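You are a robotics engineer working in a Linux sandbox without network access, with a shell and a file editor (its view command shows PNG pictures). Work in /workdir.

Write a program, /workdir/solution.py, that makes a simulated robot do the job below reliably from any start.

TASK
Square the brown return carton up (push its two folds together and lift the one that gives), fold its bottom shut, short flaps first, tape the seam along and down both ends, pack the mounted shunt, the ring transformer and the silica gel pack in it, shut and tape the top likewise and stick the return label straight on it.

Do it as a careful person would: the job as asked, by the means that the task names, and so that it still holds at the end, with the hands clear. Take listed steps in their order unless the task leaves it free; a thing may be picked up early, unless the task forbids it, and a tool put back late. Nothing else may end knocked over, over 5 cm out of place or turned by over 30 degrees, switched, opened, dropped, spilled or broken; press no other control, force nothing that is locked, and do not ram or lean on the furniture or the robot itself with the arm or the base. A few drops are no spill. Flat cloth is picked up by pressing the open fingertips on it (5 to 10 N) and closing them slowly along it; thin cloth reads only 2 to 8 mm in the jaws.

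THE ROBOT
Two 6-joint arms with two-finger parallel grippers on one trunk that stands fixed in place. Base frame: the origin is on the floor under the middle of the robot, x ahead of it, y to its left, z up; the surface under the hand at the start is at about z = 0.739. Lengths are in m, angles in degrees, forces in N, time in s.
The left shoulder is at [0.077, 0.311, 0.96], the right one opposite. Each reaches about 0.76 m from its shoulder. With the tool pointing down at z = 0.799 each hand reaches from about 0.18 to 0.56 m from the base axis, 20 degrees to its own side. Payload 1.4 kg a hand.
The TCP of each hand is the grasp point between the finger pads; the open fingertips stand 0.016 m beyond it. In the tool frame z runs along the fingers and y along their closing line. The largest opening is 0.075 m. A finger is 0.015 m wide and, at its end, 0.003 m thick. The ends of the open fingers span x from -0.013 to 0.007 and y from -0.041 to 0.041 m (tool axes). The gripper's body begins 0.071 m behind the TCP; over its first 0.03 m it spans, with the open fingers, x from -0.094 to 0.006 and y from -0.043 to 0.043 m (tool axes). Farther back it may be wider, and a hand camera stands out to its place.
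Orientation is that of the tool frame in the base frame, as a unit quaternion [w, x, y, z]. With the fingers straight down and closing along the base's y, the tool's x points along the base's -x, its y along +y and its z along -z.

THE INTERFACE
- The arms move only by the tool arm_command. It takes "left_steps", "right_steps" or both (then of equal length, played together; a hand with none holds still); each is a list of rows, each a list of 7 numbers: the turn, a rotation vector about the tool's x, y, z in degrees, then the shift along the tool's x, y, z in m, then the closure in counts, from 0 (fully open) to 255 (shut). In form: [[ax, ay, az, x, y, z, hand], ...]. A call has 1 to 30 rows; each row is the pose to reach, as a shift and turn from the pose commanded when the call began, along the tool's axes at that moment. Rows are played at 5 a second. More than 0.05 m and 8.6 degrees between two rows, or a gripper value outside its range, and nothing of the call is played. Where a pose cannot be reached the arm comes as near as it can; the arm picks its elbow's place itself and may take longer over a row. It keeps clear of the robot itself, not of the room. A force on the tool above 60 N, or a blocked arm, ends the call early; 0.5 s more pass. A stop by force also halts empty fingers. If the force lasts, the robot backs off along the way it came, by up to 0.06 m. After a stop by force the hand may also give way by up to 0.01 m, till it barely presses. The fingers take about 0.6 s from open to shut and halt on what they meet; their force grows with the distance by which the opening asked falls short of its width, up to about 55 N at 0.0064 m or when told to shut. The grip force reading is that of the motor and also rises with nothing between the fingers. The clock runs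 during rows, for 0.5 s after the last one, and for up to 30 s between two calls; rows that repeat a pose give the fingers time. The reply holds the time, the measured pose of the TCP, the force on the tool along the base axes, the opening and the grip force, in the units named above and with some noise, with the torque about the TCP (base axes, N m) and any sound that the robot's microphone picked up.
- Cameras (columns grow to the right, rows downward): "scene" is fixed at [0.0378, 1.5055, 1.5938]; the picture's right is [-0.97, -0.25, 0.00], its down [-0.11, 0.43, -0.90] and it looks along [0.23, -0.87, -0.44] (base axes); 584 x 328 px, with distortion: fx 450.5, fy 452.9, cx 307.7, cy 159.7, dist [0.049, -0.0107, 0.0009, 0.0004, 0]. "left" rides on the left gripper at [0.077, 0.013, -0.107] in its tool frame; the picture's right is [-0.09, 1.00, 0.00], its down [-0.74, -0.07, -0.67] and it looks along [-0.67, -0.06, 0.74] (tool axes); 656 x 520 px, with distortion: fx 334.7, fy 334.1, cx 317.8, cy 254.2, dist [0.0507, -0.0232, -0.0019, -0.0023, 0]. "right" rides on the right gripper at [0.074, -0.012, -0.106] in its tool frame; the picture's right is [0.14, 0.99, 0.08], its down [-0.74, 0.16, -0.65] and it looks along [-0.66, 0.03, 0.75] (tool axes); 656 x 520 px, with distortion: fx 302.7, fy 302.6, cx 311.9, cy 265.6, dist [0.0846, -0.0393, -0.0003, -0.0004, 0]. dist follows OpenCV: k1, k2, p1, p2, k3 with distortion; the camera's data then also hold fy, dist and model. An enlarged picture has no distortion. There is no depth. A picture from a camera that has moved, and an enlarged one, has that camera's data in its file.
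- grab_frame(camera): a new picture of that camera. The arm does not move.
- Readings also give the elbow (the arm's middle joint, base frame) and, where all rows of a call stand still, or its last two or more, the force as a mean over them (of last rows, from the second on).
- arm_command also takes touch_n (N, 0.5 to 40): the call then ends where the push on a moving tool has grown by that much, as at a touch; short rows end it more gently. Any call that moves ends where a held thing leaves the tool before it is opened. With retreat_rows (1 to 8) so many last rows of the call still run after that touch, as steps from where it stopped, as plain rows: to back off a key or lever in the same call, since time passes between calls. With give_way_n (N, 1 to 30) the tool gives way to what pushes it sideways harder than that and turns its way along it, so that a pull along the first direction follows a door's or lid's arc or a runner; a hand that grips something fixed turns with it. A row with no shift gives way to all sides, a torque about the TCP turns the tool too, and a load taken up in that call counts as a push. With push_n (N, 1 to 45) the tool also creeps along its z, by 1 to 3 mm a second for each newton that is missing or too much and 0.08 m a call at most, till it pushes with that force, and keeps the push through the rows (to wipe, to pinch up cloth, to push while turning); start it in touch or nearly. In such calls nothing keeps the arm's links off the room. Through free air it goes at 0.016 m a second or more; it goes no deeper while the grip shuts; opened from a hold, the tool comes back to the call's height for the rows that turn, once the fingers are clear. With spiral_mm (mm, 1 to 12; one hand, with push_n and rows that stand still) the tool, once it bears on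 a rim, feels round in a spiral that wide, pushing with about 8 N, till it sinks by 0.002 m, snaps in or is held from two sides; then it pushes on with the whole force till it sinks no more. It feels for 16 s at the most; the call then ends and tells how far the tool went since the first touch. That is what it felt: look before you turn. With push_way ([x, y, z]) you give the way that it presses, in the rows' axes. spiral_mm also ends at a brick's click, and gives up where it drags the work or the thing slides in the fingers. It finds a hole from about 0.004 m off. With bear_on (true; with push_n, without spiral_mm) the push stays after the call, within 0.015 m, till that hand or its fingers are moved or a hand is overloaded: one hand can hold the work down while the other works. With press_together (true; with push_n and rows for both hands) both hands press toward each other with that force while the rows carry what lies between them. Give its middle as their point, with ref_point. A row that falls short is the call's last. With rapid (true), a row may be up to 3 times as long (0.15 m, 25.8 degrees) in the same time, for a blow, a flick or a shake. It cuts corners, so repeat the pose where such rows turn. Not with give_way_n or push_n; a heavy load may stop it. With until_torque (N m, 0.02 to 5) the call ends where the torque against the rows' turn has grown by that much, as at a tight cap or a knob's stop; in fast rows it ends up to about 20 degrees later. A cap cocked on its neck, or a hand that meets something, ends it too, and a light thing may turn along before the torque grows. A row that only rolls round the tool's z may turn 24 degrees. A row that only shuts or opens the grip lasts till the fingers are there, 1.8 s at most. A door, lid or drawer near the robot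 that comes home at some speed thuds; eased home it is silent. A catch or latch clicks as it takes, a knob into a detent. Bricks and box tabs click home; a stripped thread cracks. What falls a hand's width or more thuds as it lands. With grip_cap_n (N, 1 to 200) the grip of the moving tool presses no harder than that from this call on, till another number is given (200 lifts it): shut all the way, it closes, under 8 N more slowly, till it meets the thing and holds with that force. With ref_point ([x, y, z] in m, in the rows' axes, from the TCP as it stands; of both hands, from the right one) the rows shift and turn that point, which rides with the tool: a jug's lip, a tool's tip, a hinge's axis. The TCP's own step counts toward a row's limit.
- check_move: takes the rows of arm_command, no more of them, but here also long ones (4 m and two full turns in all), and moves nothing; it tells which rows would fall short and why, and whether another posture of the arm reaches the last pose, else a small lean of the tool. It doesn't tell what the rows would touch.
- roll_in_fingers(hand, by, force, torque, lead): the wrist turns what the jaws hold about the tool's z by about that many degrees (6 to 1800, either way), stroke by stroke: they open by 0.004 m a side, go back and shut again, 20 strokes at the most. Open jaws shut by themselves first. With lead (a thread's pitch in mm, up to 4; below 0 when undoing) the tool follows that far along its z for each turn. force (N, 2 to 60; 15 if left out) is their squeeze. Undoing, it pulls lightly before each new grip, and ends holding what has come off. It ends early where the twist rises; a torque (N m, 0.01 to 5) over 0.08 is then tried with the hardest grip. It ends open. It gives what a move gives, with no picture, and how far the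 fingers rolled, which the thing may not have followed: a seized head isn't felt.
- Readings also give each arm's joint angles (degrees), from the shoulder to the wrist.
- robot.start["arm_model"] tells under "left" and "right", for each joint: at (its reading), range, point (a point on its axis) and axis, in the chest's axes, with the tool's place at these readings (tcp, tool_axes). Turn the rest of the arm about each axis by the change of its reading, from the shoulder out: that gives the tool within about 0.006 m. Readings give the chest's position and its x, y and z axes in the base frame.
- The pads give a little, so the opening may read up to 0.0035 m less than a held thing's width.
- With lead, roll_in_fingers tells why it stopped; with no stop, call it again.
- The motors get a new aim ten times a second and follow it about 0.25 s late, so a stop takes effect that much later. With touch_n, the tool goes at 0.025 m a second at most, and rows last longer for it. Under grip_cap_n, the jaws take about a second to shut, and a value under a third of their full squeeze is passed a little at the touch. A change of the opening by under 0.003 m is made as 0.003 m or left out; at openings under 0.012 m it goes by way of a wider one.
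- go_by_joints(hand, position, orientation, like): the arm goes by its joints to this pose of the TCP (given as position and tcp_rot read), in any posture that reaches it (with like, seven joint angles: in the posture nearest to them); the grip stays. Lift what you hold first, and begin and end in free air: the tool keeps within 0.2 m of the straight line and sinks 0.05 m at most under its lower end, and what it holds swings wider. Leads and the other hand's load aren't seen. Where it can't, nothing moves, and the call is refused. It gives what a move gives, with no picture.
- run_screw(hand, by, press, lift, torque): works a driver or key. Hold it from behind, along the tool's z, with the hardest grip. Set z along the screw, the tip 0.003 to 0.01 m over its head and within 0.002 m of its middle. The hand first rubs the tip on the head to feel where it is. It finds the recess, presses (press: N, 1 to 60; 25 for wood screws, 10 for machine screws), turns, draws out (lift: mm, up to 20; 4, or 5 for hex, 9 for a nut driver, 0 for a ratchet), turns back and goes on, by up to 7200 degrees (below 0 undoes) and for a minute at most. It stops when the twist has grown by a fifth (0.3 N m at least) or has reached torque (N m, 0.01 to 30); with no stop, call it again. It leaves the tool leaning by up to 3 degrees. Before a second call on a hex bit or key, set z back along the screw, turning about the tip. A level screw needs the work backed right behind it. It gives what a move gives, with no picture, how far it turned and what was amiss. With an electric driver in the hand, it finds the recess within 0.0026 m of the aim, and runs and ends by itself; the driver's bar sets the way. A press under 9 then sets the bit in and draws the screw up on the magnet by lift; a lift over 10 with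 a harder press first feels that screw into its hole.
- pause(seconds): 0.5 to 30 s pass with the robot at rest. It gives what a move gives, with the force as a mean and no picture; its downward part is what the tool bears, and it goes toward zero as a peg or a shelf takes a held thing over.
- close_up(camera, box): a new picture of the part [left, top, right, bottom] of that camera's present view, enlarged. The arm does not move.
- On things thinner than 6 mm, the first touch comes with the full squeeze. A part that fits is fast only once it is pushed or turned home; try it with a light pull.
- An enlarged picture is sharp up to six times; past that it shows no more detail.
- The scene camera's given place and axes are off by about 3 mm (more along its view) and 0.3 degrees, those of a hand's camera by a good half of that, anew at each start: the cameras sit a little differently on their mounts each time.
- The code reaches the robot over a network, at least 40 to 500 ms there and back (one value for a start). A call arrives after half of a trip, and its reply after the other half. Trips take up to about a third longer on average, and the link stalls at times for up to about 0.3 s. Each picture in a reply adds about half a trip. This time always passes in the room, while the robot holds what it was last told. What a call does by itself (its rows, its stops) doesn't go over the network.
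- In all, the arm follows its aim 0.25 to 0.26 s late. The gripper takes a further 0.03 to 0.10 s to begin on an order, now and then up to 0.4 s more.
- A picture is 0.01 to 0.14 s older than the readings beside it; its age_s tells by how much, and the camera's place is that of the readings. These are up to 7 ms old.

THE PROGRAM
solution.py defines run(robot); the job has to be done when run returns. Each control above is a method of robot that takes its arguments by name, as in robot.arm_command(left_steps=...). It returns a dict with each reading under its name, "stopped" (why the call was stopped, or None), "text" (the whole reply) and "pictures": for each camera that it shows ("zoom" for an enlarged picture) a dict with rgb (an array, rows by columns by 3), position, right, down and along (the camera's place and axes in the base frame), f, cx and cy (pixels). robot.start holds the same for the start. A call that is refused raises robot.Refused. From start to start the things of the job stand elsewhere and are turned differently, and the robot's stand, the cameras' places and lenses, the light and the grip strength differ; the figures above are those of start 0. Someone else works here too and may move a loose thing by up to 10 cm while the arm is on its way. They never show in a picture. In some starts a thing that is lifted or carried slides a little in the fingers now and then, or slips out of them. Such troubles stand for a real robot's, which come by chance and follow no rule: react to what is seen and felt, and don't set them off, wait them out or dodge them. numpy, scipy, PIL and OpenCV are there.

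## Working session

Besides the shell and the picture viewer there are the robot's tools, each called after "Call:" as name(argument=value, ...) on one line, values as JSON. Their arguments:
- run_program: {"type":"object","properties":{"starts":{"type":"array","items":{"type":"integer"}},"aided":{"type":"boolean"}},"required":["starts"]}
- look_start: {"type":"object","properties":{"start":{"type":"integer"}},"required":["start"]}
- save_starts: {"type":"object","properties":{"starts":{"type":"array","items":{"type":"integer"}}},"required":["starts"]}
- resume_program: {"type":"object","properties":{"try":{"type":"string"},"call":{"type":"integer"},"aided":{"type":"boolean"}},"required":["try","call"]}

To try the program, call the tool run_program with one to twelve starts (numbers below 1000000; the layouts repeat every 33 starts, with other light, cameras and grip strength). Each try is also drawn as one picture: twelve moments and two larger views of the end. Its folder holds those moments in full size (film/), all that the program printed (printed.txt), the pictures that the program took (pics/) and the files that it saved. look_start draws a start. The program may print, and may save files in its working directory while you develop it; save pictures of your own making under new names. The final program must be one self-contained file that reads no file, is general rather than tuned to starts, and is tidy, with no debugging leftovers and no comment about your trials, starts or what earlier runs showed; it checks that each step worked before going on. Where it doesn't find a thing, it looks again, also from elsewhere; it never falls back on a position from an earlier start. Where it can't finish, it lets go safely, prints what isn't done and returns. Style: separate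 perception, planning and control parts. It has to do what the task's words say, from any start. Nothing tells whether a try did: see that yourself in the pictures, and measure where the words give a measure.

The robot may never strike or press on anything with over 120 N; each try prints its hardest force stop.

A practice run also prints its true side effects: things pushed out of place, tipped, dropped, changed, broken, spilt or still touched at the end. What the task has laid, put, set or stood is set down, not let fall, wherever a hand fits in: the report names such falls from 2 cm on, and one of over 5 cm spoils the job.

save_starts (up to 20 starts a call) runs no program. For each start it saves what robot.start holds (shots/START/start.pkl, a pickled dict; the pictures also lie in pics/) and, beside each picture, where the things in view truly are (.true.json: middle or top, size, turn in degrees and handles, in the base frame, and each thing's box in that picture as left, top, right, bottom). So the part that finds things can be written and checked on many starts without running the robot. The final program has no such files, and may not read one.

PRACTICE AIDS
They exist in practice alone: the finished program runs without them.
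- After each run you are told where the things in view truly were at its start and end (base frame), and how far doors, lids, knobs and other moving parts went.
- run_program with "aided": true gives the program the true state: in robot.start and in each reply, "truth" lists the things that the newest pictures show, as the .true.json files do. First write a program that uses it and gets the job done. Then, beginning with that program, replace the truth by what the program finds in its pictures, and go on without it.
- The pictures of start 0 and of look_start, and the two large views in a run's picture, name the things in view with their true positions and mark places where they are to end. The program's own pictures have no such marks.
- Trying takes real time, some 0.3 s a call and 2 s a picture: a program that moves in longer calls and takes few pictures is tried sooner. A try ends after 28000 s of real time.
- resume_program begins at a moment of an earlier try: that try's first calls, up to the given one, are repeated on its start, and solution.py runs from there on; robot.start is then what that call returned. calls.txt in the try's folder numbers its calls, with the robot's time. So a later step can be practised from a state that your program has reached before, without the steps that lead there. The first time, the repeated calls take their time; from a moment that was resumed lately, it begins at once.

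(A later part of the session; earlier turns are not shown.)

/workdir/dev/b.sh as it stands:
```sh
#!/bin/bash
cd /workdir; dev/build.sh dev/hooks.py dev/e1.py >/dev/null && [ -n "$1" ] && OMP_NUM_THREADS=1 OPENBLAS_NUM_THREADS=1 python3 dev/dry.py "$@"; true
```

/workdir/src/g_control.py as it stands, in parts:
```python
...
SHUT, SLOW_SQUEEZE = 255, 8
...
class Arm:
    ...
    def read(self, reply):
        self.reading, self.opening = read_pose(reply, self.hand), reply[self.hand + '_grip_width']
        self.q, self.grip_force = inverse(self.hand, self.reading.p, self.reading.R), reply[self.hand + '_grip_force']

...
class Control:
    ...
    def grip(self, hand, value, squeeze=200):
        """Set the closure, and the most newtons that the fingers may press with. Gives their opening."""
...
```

Call:
run_program(starts=[218,283,327,266], aided=true)

```text
start 218: the program ran to its end; ended at 411 s after 243 calls; force stops 0; side effects: none; picture: runs/100_start218/film.png
truly, at the start (base frame, m): brown return carton middle [0.414, 0.092, 0.748], turned -3.0 degrees; mounted shunt middle [0.296, 0.326, 0.76], turned 106.0 degrees; brown return carton inside top [0.411, 0.043, 0.824], turned -3.0 degrees; ring transformer middle [0.443, 0.341, 0.765], turned 140.0 degrees; silica gel pack middle [0.393, 0.477, 0.759], turned -63.0 degrees; return label middle [0.677, -0.362, 0.821], turned -66.0 degrees; brown return carton left bottom flap middle [0.374, 0.004, 0.754], turned to 0.0 degrees (shut 90.0, open 0.0); brown return carton left top flap middle [0.384, 0.184, 0.754], turned to 0.0 degrees (shut 90.0, open 0.0); brown return carton front bottom flap middle [0.408, -0.002, 0.748], turned to 0.0 degrees (shut 90.0, open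 0.0); brown return carton front top flap middle [0.419, 0.186, 0.748], turned to 0.0 degrees (shut 90.0, open 0.0); brown return carton left wall middle [0.379, 0.094, 0.754], turned to 2.0 degrees (shut 90.0, open 0.0); brown return carton back top flap middle [0.569, 0.177, 0.757], turned to 0.0 degrees (shut 90.0, open 0.0); brown return carton back bottom flap middle [0.558, -0.01, 0.757], turned to 0.0 degrees (shut 90.0, open 0.0); red tape gun middle [0.539, -0.181, 0.775], turned 9.0 degrees; brown return carton back wall middle [0.563, 0.084, 0.757], turned to 178.0 degrees (shut 90.0, open 0.0); brown return carton right top flap middle [0.604, 0.171, 0.75], turned to -0.0 degrees (shut 90.0, open 0.0)
truly, at the end (base frame, m): brown return carton middle [0.414, 0.092, 0.748], turned -3.0 degrees; mounted shunt middle [0.296, 0.326, 0.76], turned 106.0 degrees; brown return carton inside top [0.411, 0.043, 0.824], turned -3.0 degrees; ring transformer middle [0.443, 0.341, 0.765], turned 140.0 degrees; silica gel pack middle [0.4, 0.479, 0.759], turned -166.0 degrees; return label middle [0.677, -0.362, 0.821], turned -66.0 degrees; label feeder middle [0.701, -0.352, 0.783], turned -66.0 degrees; red tape gun middle [0.539, -0.181, 0.775], turned 9.0 degrees; brown return carton left top flap middle [0.384, 0.184, 0.754], turned to 0.0 degrees (shut 90.0, open 0.0); brown return carton front top flap middle [0.419, 0.186, 0.748], turned to 0.0 degrees (shut 90.0, open 0.0); brown return carton back bottom flap middle [0.558, -0.01, 0.757], turned to 0.0 degrees (shut 90.0, open 0.0); brown return carton back top flap middle [0.569, 0.177, 0.757], turned to 0.0 degrees (shut 90.0, open 0.0); brown return carton left wall middle [0.379, 0.094, 0.754],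 turned to 2.0 degrees (shut 90.0, open 0.0); brown return carton front bottom flap middle [0.408, -0.002, 0.748], turned to 0.0 degrees (shut 90.0, open 0.0); brown return carton back wall middle [0.563, 0.084, 0.757], turned to 178.0 degrees (shut 90.0, open 0.0); brown return carton left bottom flap middle [0.374, 0.004, 0.754], turned to 0.0 degrees (shut 90.0, open 0.0)
truly, parts that move: brown return carton left bottom flap turns from 90 (shut) to 0 (open) degrees: 0 at the start, 0 to 0 on the way, 0 at the end; brown return carton left top flap turns from 90 (shut) to 0 (open) degrees: 0 at the start, 0 to 0 on the way, 0 at the end; brown return carton front bottom flap turns from 90 (shut) to 0 (open) degrees: 0 at the start, 0 to 0 on the way, 0 at the end; brown return carton front top flap turns from 90 (shut) to 0 (open) degrees: 0 at the start, 0 to 0 on the way, 0 at the end; brown return carton left wall turns from 90 (shut) to 0 (open) degrees: 2 at the start, 2 to 2 on the way, 2 at the end; brown return carton back top flap turns from 90 (shut) to 0 (open) degrees: 0 at the start, 0 to 0 on the way, 0 at the end; brown return carton back bottom flap turns from 90 (shut) to 0 (open) degrees: 0 at the start, 0 to 0 on the way, 0 at the end; brown return carton back wall turns from 90 (shut) to 0 (open) degrees: 178 at the start, 178 to 178 on the way, 178 at the end
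w 53.6 n 24 56.1/1.0 56.1/0.9 55.7/2.3 54.2/5.4 | at rest 54.2/5.7 x 21 [-4.  0. 15.]
w 53.6 n 30 55.2/1.3 54.7/2.1 53.3/5.3 | at rest 53.3/5.4 x 21 [-2. -0. 14.]
w 53.6 n 32 54.5/1.9 53.1/5.9 | at rest 53.1/5.7 x 21 [1. 0. 7.]
w 53.6 n 38 53.6/1.8 52.2/6.3 | at rest 52.2/6.6 x 21 [-1. -0.  9.]
DONE
real 306 cpu 35

start 283: the program ran to its end; ended at 1322 s after 715 calls; force stops 0; side effects: ret gel broken; picture: runs/100_start283/film.png
truly, at the start (base frame, m): brown return carton middle [0.384, 0.079, 0.745], turned -81.0 degrees; mounted shunt middle [0.636, 0.345, 0.759], turned -130.0 degrees; brown return carton inside top [0.335, 0.071, 0.822], turned -81.0 degrees; ring transformer middle [0.263, 0.411, 0.762], turned 2.0 degrees; silica gel pack middle [0.333, 0.31, 0.757], turned 47.0 degrees; return label middle [0.468, -0.492, 0.819], turned -81.0 degrees; label feeder middle [0.493, -0.488, 0.781], turned -81.0 degrees; brown return carton left wall middle [0.379, 0.113, 0.752], turned to 2.0 degrees (shut 90.0, open 0.0); brown return carton left bottom flap middle [0.29, 0.1, 0.752], turned to 0.0 degrees (shut 90.0, open 0.0); brown return carton left top flap middle [0.467, 0.127, 0.752], turned to 0.0 degrees (shut 90.0, open 0.0); brown return carton front bottom flap middle [0.291, 0.065, 0.745], turned to 0.0 degrees (shut 90.0, open 0.0); red tape gun middle [0.469, -0.251, 0.773], turned 23.0 degrees; brown return carton front top flap middle [0.477, 0.093, 0.745], turned to 0.0 degrees (shut 90.0, open 0.0); brown return carton right bottom flap middle [0.323, -0.118, 0.748], turned to -0.0 degrees (shut 90.0, open 0.0); brown return carton back bottom flap middle [0.314, -0.084, 0.755], turned to 0.0 degrees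 (shut 90.0, open 0.0); brown return carton right wall middle [0.412, -0.105, 0.748], turned to 2.0 degrees (shut 90.0, open 0.0)
truly, at the end (base frame, m): brown return carton middle [0.384, 0.079, 0.745], turned -81.0 degrees; mounted shunt middle [0.636, 0.345, 0.759], turned -130.0 degrees; brown return carton inside top [0.335, 0.071, 0.822], turned -81.0 degrees; ring transformer middle [0.263, 0.411, 0.762], turned 2.0 degrees; silica gel pack middle [0.34, 0.304, 0.757], turned 48.0 degrees; return label middle [0.468, -0.492, 0.819], turned -81.0 degrees; brown return carton back bottom flap middle [0.314, -0.084, 0.755], turned to 0.0 degrees (shut 90.0, open 0.0); brown return carton right wall middle [0.412, -0.105, 0.748], turned to 2.0 degrees (shut 90.0, open 0.0); brown return carton back wall middle [0.406, -0.07, 0.755], turned to 178.0 degrees (shut 90.0, open 0.0); red tape gun middle [0.469, -0.251, 0.773], turned 23.0 degrees; brown return carton left top flap middle [0.467, 0.127, 0.752], turned to 0.0 degrees (shut 90.0, open 0.0); brown return carton front top flap middle [0.477, 0.093, 0.745], turned to 0.0 degrees (shut 90.0, open 0.0); brown return carton right top flap middle [0.501, -0.091, 0.748], turned to -0.0 degrees (shut 90.0, open 0.0); leaflet middle [0.761, 0.076, 0.876], turned -87.0 degrees; brown return carton back top flap middle [0.499, -0.056, 0.755], turned to 0.0 degrees (shut 90.0, open 0.0); brown return carton left wall middle [0.379, 0.113, 0.752], turned to 2.0 degrees (shut 90.0, open 0.0)
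truly, parts that move: brown return carton left wall turns from 90 (shut) to 0 (open) degrees: 2 at the start, 2 to 2 on the way, 2 at the end; brown return carton left bottom flap turns from 90 (shut) to 0 (open) degrees: 0 at the start, 0 to 0 on the way, 0 at the end; brown return carton left top flap turns from 90 (shut) to 0 (open) degrees: 0 at the start, 0 to 0 on the way, 0 at the end; brown return carton front bottom flap turns from 90 (shut) to 0 (open) degrees: 0 at the start, 0 to 0 on the way, 0 at the end; brown return carton front top flap turns from 90 (shut) to 0 (open) degrees: 0 at the start, 0 to 0 on the way, 0 at the end; brown return carton right bottom flap turns from 90 (shut) to 0 (open) degrees: -0 at the start, -0 to -0 on the way, -0 at the end; brown return carton back bottom flap turns from 90 (shut) to 0 (open) degrees: 0 at the start, 0 to 0 on the way, 0 at the end; brown return carton right wall turns from 90 (shut) to 0 (open) degrees: 2 at the start, 2 to 2 on the way, 2 at the end
Trouble while trying to try the pack: the silica gel pack is not in the hand.
Trouble while trying to try the pack: the silica gel pack is not in the hand.
Trouble while trying to try the pack: the silica gel pack was not found.
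Trouble while trying to try the pack: the silica gel pack is not in the hand.
Trouble while trying to try the pack: the silica gel pack was not found.
Trouble while trying to try the pack: the silica gel pack was not found.
Trouble while trying to try the pack: the silica gel pack is not in the hand.
Trouble while trying to try the pack: the silica gel pack was not found.
Trouble while trying to try the pack: the silica gel pack is not in the hand.
Trouble while trying to try the pack: the silica gel pack was not found.
FAILED 1 try the pack
real 917 cpu 173

start 327: the program ran to its end; ended at 821 s after 471 calls; force stops 0; side effects: ret gel broken; picture: runs/100_start327/film.png
truly, at the start (base frame, m): brown return carton middle [0.405, 0.128, 0.743], turned -91.0 degrees; mounted shunt middle [0.519, 0.299, 0.757], turned -19.0 degrees; brown return carton inside top [0.355, 0.129, 0.82], turned -91.0 degrees; ring transformer middle [0.303, 0.291, 0.759], turned -113.0 degrees; silica gel pack middle [0.621, 0.395, 0.755], turned 84.0 degrees; return label middle [0.628, -0.374, 0.817], turned -86.0 degrees; brown return carton back bottom flap middle [0.309, -0.021, 0.752], turned to 0.0 degrees (shut 90.0, open 0.0); brown return carton right bottom flap middle [0.312, -0.056, 0.746], turned to -0.0 degrees (shut 90.0, open 0.0); brown return carton left bottom flap middle [0.316, 0.164, 0.75], turned to 0.0 degrees (shut 90.0, open 0.0); brown return carton back wall middle [0.403, -0.022, 0.752], turned to 178.0 degrees (shut 90.0, open 0.0); brown return carton front bottom flap middle [0.311, 0.129, 0.743], turned to 0.0 degrees (shut 90.0, open 0.0); brown return carton left wall middle [0.406, 0.163, 0.75], turned to 2.0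 degrees (shut 90.0, open 0.0); brown return carton back top flap middle [0.497, -0.023, 0.752], turned to 0.0 degrees (shut 90.0, open 0.0); brown return carton left top flap middle [0.496, 0.162, 0.75], turned to 0.0 degrees (shut 90.0, open 0.0); brown return carton front top flap middle [0.499, 0.127, 0.743], turned to 0.0 degrees (shut 90.0, open 0.0); red tape gun middle [0.408, -0.283, 0.771], turned 18.0 degrees
truly, at the end (base frame, m): brown return carton middle [0.405, 0.128, 0.743], turned -91.0 degrees; mounted shunt middle [0.402, 0.35, 0.757], turned -76.0 degrees; brown return carton inside top [0.355, 0.129, 0.82], turned -91.0 degrees; ring transformer middle [0.303, 0.291, 0.759], turned -113.0 degrees; silica gel pack middle [0.53, 0.371, 0.755], turned 104.0 degrees; return label middle [0.628, -0.374, 0.817], turned -86.0 degrees; label feeder middle [0.654, -0.373, 0.779], turned -86.0 degrees; brown return carton left top flap middle [0.496, 0.162, 0.75], turned to 0.0 degrees (shut 90.0, open 0.0); red tape gun middle [0.408, -0.283, 0.771], turned 18.0 degrees; brown return carton left wall middle [0.406, 0.163, 0.75], turned to 2.0 degrees (shut 90.0, open 0.0); brown return carton front top flap middle [0.499, 0.127, 0.743], turned to 0.0 degrees (shut 90.0, open 0.0); brown return carton left bottom flap middle [0.316, 0.164, 0.75], turned to 0.0 degrees (shut 90.0, open 0.0); brown return carton front bottom flap middle [0.311, 0.129, 0.743], turned to 0.0 degrees (shut 90.0, open 0.0); leaflet middle [0.733, 0.086, 0.874], turned -86.0 degrees; brown return carton back top flap middle [0.497, -0.023, 0.752], turned to 0.0 degrees (shut 90.0, open 0.0); brown return carton back wall middle [0.403, -0.022, 0.752], turned to 178.0 degrees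 (shut 90.0, open 0.0)
truly, parts that move: brown return carton back bottom flap turns from 90 (shut) to 0 (open) degrees: 0 at the start, 0 to 0 on the way, 0 at the end; brown return carton right bottom flap turns from 90 (shut) to 0 (open) degrees: -0 at the start, -0 to -0 on the way, -0 at the end; brown return carton left bottom flap turns from 90 (shut) to 0 (open) degrees: 0 at the start, 0 to 0 on the way, 0 at the end; brown return carton back wall turns from 90 (shut) to 0 (open) degrees: 178 at the start, 178 to 178 on the way, 178 at the end; brown return carton front bottom flap turns from 90 (shut) to 0 (open) degrees: 0 at the start, 0 to 0 on the way, 0 at the end; brown return carton left wall turns from 90 (shut) to 0 (open) degrees: 2 at the start, 2 to 2 on the way, 2 at the end; brown return carton back top flap turns from 90 (shut) to 0 (open) degrees: 0 at the start, 0 to 0 on the way, 0 at the end; brown return carton left top flap turns from 90 (shut) to 0 (open) degrees: 0 at the start, 0 to 0 on the way, 0 at the end
w 49.7 n 51 37.0/40.9 48.1/1.2 48.3/1.2 47.9/3.0 | at rest 47.9/3.2 x 21 [ 1.  4. 16.]
w 49.7 n 84 48.3/1.7 41.4/4.7 41.4/5.2 | at rest 41.4/4.5 x 21 [ 1.  4. 14.]
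w 49.7 n 84 41.0/5.9 41.0/5.7 | at rest 41.0/5.3 x 21 [-3.  4. 15.]
w 49.7 n 84 40.7/4.8 40.7/4.9 | at rest 40.7/4.8 x 21 [-4.  5. 17.]
DONE
real 552 cpu 51

start 266: the program ran to its end; ended at 446 s after 229 calls; force stops 0; side effects: none; picture: runs/100_start266/film.png
truly, at the start (base frame, m): brown return carton middle [0.445, 0.045, 0.744], turned -73.0 degrees; mounted shunt middle [0.462, 0.315, 0.758], turned 64.0 degrees; brown return carton inside top [0.397, 0.031, 0.82], turned -73.0 degrees; ring transformer middle [0.349, 0.304, 0.759], turned 77.0 degrees; silica gel pack middle [0.564, 0.262, 0.755], turned -129.0 degrees; return label middle [0.652, -0.476, 0.817], turned -81.0 degrees; brown return carton back bottom flap middle [0.398, -0.126, 0.753], turned to 0.0 degrees (shut 90.0, open 0.0); brown return carton front bottom flap middle [0.355, 0.018, 0.744], turned to 0.0 degrees (shut 90.0, open 0.0); brown return carton left bottom flap middle [0.349, 0.053, 0.75], turned to 0.0 degrees (shut 90.0, open 0.0); brown return carton left wall middle [0.435, 0.078, 0.75], turned to 2.0 degrees (shut 90.0, open 0.0); brown return carton left top flap middle [0.521, 0.104, 0.75], turned to 0.0 degrees (shut 90.0, open 0.0); brown return carton back wall middle [0.488, -0.099, 0.753], turned to 178.0 degrees (shut 90.0, open 0.0); brown return carton front top flap middle [0.535, 0.071, 0.744], turned to 0.0 degrees (shut 90.0, open 0.0); red tape gun middle [0.479, -0.32, 0.771], turned 48.0 degrees; brown return carton back top flap middle [0.578, -0.072, 0.753], turned to 0.0 degrees (shut 90.0, open 0.0)
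truly, at the end (base frame, m): brown return carton middle [0.445, 0.045, 0.744], turned -73.0 degrees; mounted shunt middle [0.462, 0.315, 0.758], turned 64.0 degrees; brown return carton inside top [0.397, 0.031, 0.82], turned -73.0 degrees; ring transformer middle [0.349, 0.304, 0.759], turned 77.0 degrees; silica gel pack middle [0.508, 0.44, 0.755], turned 149.0 degrees; return label middle [0.652, -0.476, 0.817], turned -81.0 degrees; label feeder middle [0.677, -0.472, 0.779], turned -81.0 degrees; red tape gun middle [0.479, -0.32, 0.771], turned 48.0 degrees; brown return carton left top flap middle [0.521, 0.104, 0.75], turned to 0.0 degrees (shut 90.0, open 0.0); brown return carton right bottom flap middle [0.411, -0.158, 0.746], turned to -0.0 degrees (shut 90.0, open 0.0); brown return carton left wall middle [0.435, 0.078, 0.75], turned to 2.0 degrees (shut 90.0, open 0.0); brown return carton front top flap middle [0.535, 0.071, 0.744], turned to 0.0 degrees (shut 90.0, open 0.0); brown return carton back wall middle [0.488, -0.099, 0.753], turned to 178.0 degrees (shut 90.0, open 0.0); brown return carton back bottom flap middle [0.398, -0.126, 0.753], turned to 0.0 degrees (shut 90.0, open 0.0); brown return carton back top flap middle [0.578, -0.072, 0.753], turned to 0.0 degrees (shut 90.0, open 0.0); brown return carton left bottom flap middle [0.349, 0.053, 0.75], turned to 0.0 degrees (shut 90.0, open 0.0)
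truly, parts that move: brown return carton back bottom flap turns from 90 (shut) to 0 (open) degrees: 0 at the start, 0 to 0 on the way, 0 at the end; brown return carton front bottom flap turns from 90 (shut) to 0 (open) degrees: 0 at the start, 0 to 0 on the way, 0 at the end; brown return carton left bottom flap turns from 90 (shut) to 0 (open) degrees: 0 at the start, 0 to 0 on the way, 0 at the end; brown return carton left wall turns from 90 (shut) to 0 (open) degrees: 2 at the start, 2 to 2 on the way, 2 at the end; brown return carton left top flap turns from 90 (shut) to 0 (open) degrees: 0 at the start, 0 to 0 on the way, 0 at the end; brown return carton back wall turns from 90 (shut) to 0 (open) degrees: 178 at the start, 178 to 178 on the way, 178 at the end; brown return carton front top flap turns from 90 (shut) to 0 (open) degrees: 0 at the start, 0 to 0 on the way, 0 at the end; brown return carton back top flap turns from 90 (shut) to 0 (open) degrees: 0 at the start, 0 to 0 on the way, 0 at the end
w 53.2 n 28 53.9/11.5 | at rest 53.9/11.1 x -23 [ 3. -2. 14.]
w 53.2 n 28 54.6/3.3 | at rest 54.6/3.3 x -23 [-0. -3. 12.]
w 53.2 n 28 54.6/3.3 | at rest 54.6/2.7 x -23 [-1. -3. 15.]
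w 53.2 n 28 54.6/3.0 | at rest 54.6/2.9 x -23 [-1. -2. 15.]
DONE
real 324 cpu 35
```

```bash
cd /workdir && diff -r src bak/src090; ls bak | tail -20; cat dev/build.sh
```

```text
diff -r src/b_models.py bak/src090/b_models.py
263c263
<                   [[x, y, .014, .016] for x in (-.028, 0, .028) for y in (-.012, .012)], 0.5, [0, 0, .006], .052, 2.5,
---
>                   [[x, y, .014, .016] for x in (-.028, 0, .028) for y in (-.012, .012)], 0.5, [0, 0, .006], .052, 5,
diff -r src/g_control.py bak/src090/g_control.py
38c38
<         self.q, self.grip_force = inverse(self.hand, self.reading.p, self.reading.R), reply[self.hand + '_grip_force']
---
>         self.q = inverse(self.hand, self.reading.p, self.reading.R)
245,254d244
< 
<     def grasp(self, hand, width, squeeze):
<         """Shut on a thing. That presses too hard at the touch for a frail one, which is felt for count by count."""
<         if squeeze < SLOW_SQUEEZE:
<             for value in range(closure(width + 0.005), closure(width - 0.007)):
<                 self.grip(hand, value - 12)
<                 self.grip(hand, value)
<                 if self[hand].grip_force > squeeze:
<                     return
<         self.grip(hand, SHUT, squeeze)
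diff -r src/i_handling.py bak/src090/i_handling.py
44c44
<     bot.grasp(hand, thing.width(), thing.build.squeeze)
---
>     bot.grip(hand, SHUT, thing.build.squeeze)
final080.py
final089.py
src067
src068
src071
src076
src078
src078b
src079
src082
src084
src086
src087
src088
src090
#!/bin/bash
cd /workdir; cat src/*.py > solution.py; for f in "$@"; do cat $f >> solution.py; done; python3 -m py_compile solution.py && echo built
```

```bash
cd /workdir && sed -n 225,262p src/g_control.py && grep -n "SLOW_SQUEEZE\|squeeze" src/*.py | head -40 && sed -n 15,75p src/i_handling.py
```

```text
        if arm.adrift:
            x, y, z, w = (float(c) for c in Rotation.from_matrix(arm.told.R).as_quat())
            with contextlib.suppress(self.robot.Refused):
                self._take(self.robot.go_by_joints(hand=hand, position=arm.told.p.tolist(), orientation=[w, x, y, z]))
                arm.adrift = False

    def grip(self, hand, value, squeeze=200):
        """Set the closure, and the most newtons that the fingers may press with. Gives their opening."""
        arm = self[hand]
        if (value, squeeze) != (arm.grip, arm.squeeze):
            options = {} if squeeze == arm.squeeze else {'grip_cap_n': squeeze}
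            arm.grip, arm.squeeze = value, squeeze
            reply = self._take(self.robot.arm_command(**{hand + '_steps': [[0.0] * 6 + [int(value)]] * 3}, **options))
            if 'out of reach' in reply['text']:
                arm.halt(read_pose(reply, hand))
            before = np.inf
            while squeeze < SLOW_SQUEEZE and arm.opening < before - 0.0005:
                before = arm.opening
                self.pause()
        return arm.opening

    def grasp(self, hand, width, squeeze):
        """Shut on a thing. That presses too hard at the touch for a frail one, which is felt for count by count."""
        if squeeze < SLOW_SQUEEZE:
            for value in range(closure(width + 0.005), closure(width - 0.007)):
                self.grip(hand, value - 12)
                self.grip(hand, value)
                if self[hand].grip_force > squeeze:
                    return
        self.grip(hand, SHUT, squeeze)

    def pause(self, seconds=0.5):
        self._take(self.robot.pause(seconds=seconds))

    def look(self, hand):
        """A new picture from a hand's camera, with the robot's own parts marked as hidden."""
        arm, picture = self[hand], self.robot.grab_frame(camera=hand)['pictures'][hand]
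        tool = camera_pose(picture) * arm.model.mount.inverse()
src/b_models.py:249:    def __init__(self, hand, boxes, balls=(), weight=0.0, spot=np.zeros(3), width=0.0, squeeze=200,
src/b_models.py:252:        self.weight, self.spot, self.width, self.squeeze = weight, np.array(spot), width, squeeze
src/f_plans.py:43:        self.possible &= (self.askew == 0) | (len(build.turns) == 1 and build.squeeze > 20)
src/f_plans.py:236:    shares, squeezes = (0, 0, 0, 0, .25, .5, .75, 1, 1, 1, 1), (0, 0, 0, 1, 1, 1, 1, 1, 0, 0, 0)
src/f_plans.py:250:            forces[hand] = np.array([s * force * m.R @ inward for m, s in zip(motions, squeezes)])
src/g_control.py:4:SHUT, SLOW_SQUEEZE = 255, 8
src/g_control.py:25:        self.bearing, self.adrift, self.idle, self.squeeze = False, True, True, 200
src/g_control.py:231:    def grip(self, hand, value, squeeze=200):
src/g_control.py:234:        if (value, squeeze) != (arm.grip, arm.squeeze):
src/g_control.py:235:            options = {} if squeeze == arm.squeeze else {'grip_cap_n': squeeze}
src/g_control.py:236:            arm.grip, arm.squeeze = value, squeeze
src/g_control.py:241:            while squeeze < SLOW_SQUEEZE and arm.opening < before - 0.0005:
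src/g_control.py:246:    def grasp(self, hand, width, squeeze):
src/g_control.py:248:        if squeeze < SLOW_SQUEEZE:
src/g_control.py:252:                if self[hand].grip_force > squeeze:
src/g_control.py:254:        self.grip(hand, SHUT, squeeze)
src/i_handling.py:44:    bot.grasp(hand, thing.width(), thing.build.squeeze)
    if (0.7 if thing.face == thing.name else 0.45) * thing.width() < arm.opening < thing.width() + 0.012:
        return True
    if thing.grip is not None:
        pose = arm.pose * thing.grip.inverse()
        thing.pose = Pose([*pose.p[:2], thing.home.p[2]], rot(Z, heading(pose.R[:, 0])))
    thing.grip, thing.lost = None, True
    arm.carry()
    return False


def check_hold(cell, thing):
    if not holds(cell, thing):
        raise Failure('the %s is not in the hand' % thing.name)


def pick(cell, thing, grips, k):
    """Take a thing from the table. Tells whether it still lay where it was expected."""
    bot, hand = cell.bot, thing.hand
    bot.grip(hand, closure(grips.opening))
    cell.travel(hand, thing.pose * grips.taken[k] + 0.07 * Z)
    if not cell.glance(thing):
        before = thing.pose
        cell.see(thing)
        if norm(thing.pose.p - before.p) > 0.012 or thing.pose.angle_to(before) > 8:
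            return False
        cell.travel(hand, thing.pose * grips.taken[k] + 0.07 * Z)
    pose = thing.pose * grips.taken[k]
    bot.go(hand, pose + 0.04 * Z, pose, pace=0.01)
    bot.settle(hand)
    bot.grasp(hand, thing.width(), thing.build.squeeze)
    check_hold(cell, thing)
    thing.grip = grips.held[k]
    load(bot[hand], thing)
    bot.go(hand, cell.above(hand, pose), pace=0.01)
    check_hold(cell, thing)
    if thing.name in GOODS:
        bot.weigh(hand)
    return True


def set_down(cell, thing, pose, way_out, gap):
    """Lower what a hand holds till it rests, open by a gap and draw back."""
    bot, hand = cell.bot, thing.hand
    check_hold(cell, thing)
    bot.go(hand, pose + 0.003 * Z, pace=0.008)
    bot[hand].carry()
    bot.go(hand, pose)
    bot.grip(hand, closure(bot[hand].opening + gap))
    thing.pose, thing.grip = pose * thing.grip.inverse(), None
    bot.go(hand, *way_out)


def put(cell, thing, place):
    pose = place * thing.grip
    cell.travel(thing.hand, cell.above(thing.hand, pose))
    set_down(cell, thing, pose, [pose + 0.07 * Z], 0.025)


def put_aside(cell, thing):
    thing.grip, place = plan_putting(cell, thing)
    put(cell, thing, place)
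```

```bash
cd /workdir && python3 - <<'EOF'
import re
p='src/g_control.py'
s=open(p).read()
old=s[s.index("                self.grip(hand, value - 12)"):s.index("        self.grip(hand, SHUT, squeeze)\n\n    def pause")]
new='''                self.grip(hand, value - 16, SLOW_SQUEEZE)
                self.grip(hand, value, SLOW_SQUEEZE)
                if self[hand].grip_force > 0.9 * squeeze:
                    break
'''
s=s.replace(old,new)
open(p,'w').write(s)
p='src/b_models.py'
s=open(p).read()
assert '.052, 2.5,' in s
s=s.replace('.052, 2.5,','.052, 3,')
open(p,'w').write(s)
EOF
sed -n 244,256p src/g_control.py; python3 dev/unused.py; timeout 500 dev/b.sh 3 17 2>&1 | tail -12
```

```text
        return arm.opening

    def grasp(self, hand, width, squeeze):
        """Shut on a thing. That presses too hard at the touch for a frail one, which is felt for count by count."""
        if squeeze < SLOW_SQUEEZE:
            for value in range(closure(width + 0.005), closure(width - 0.007)):
                self.grip(hand, value - 16, SLOW_SQUEEZE)
                self.grip(hand, value, SLOW_SQUEEZE)
                if self[hand].grip_force > 0.9 * squeeze:
                    break
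        self.grip(hand, SHUT, squeeze)

    def pause(self, seconds=0.5):
unused ['run']
3245 lines; >120: 0 >130: 0 max 120
[]
['geometry', 'models of the arms and of the carton', 'perception: pictures and edge fitting', 'perception: finding things on the table', "perception: the carton's state", 'planning: clearance and ways', 'planning: the moves of the job', 'control: soft arms in true coordinates', 'control: getting about and looking round', 'control: handling loose things', 'control: working on the carton', 'the job']
-- 3 DONE
real 35 cpu 35
robot t 1519
-- 17 DONE
real 36 cpu 71
robot t 1484
```

```bash
cd /workdir && dev/build.sh && cp solution.py bak/final101.py && cp -r src bak/src101 && grep -n "open(\|pickle\|truth\|import " solution.py | head -20; wc -l solution.py
```

```text
built
6:import contextlib
7:import functools
8:import itertools
9:import re
11:import cv2
12:import numpy as np
13:from scipy.optimize import least_squares, minimize
14:from scipy.spatial.transform import Rotation
3244 solution.py
```

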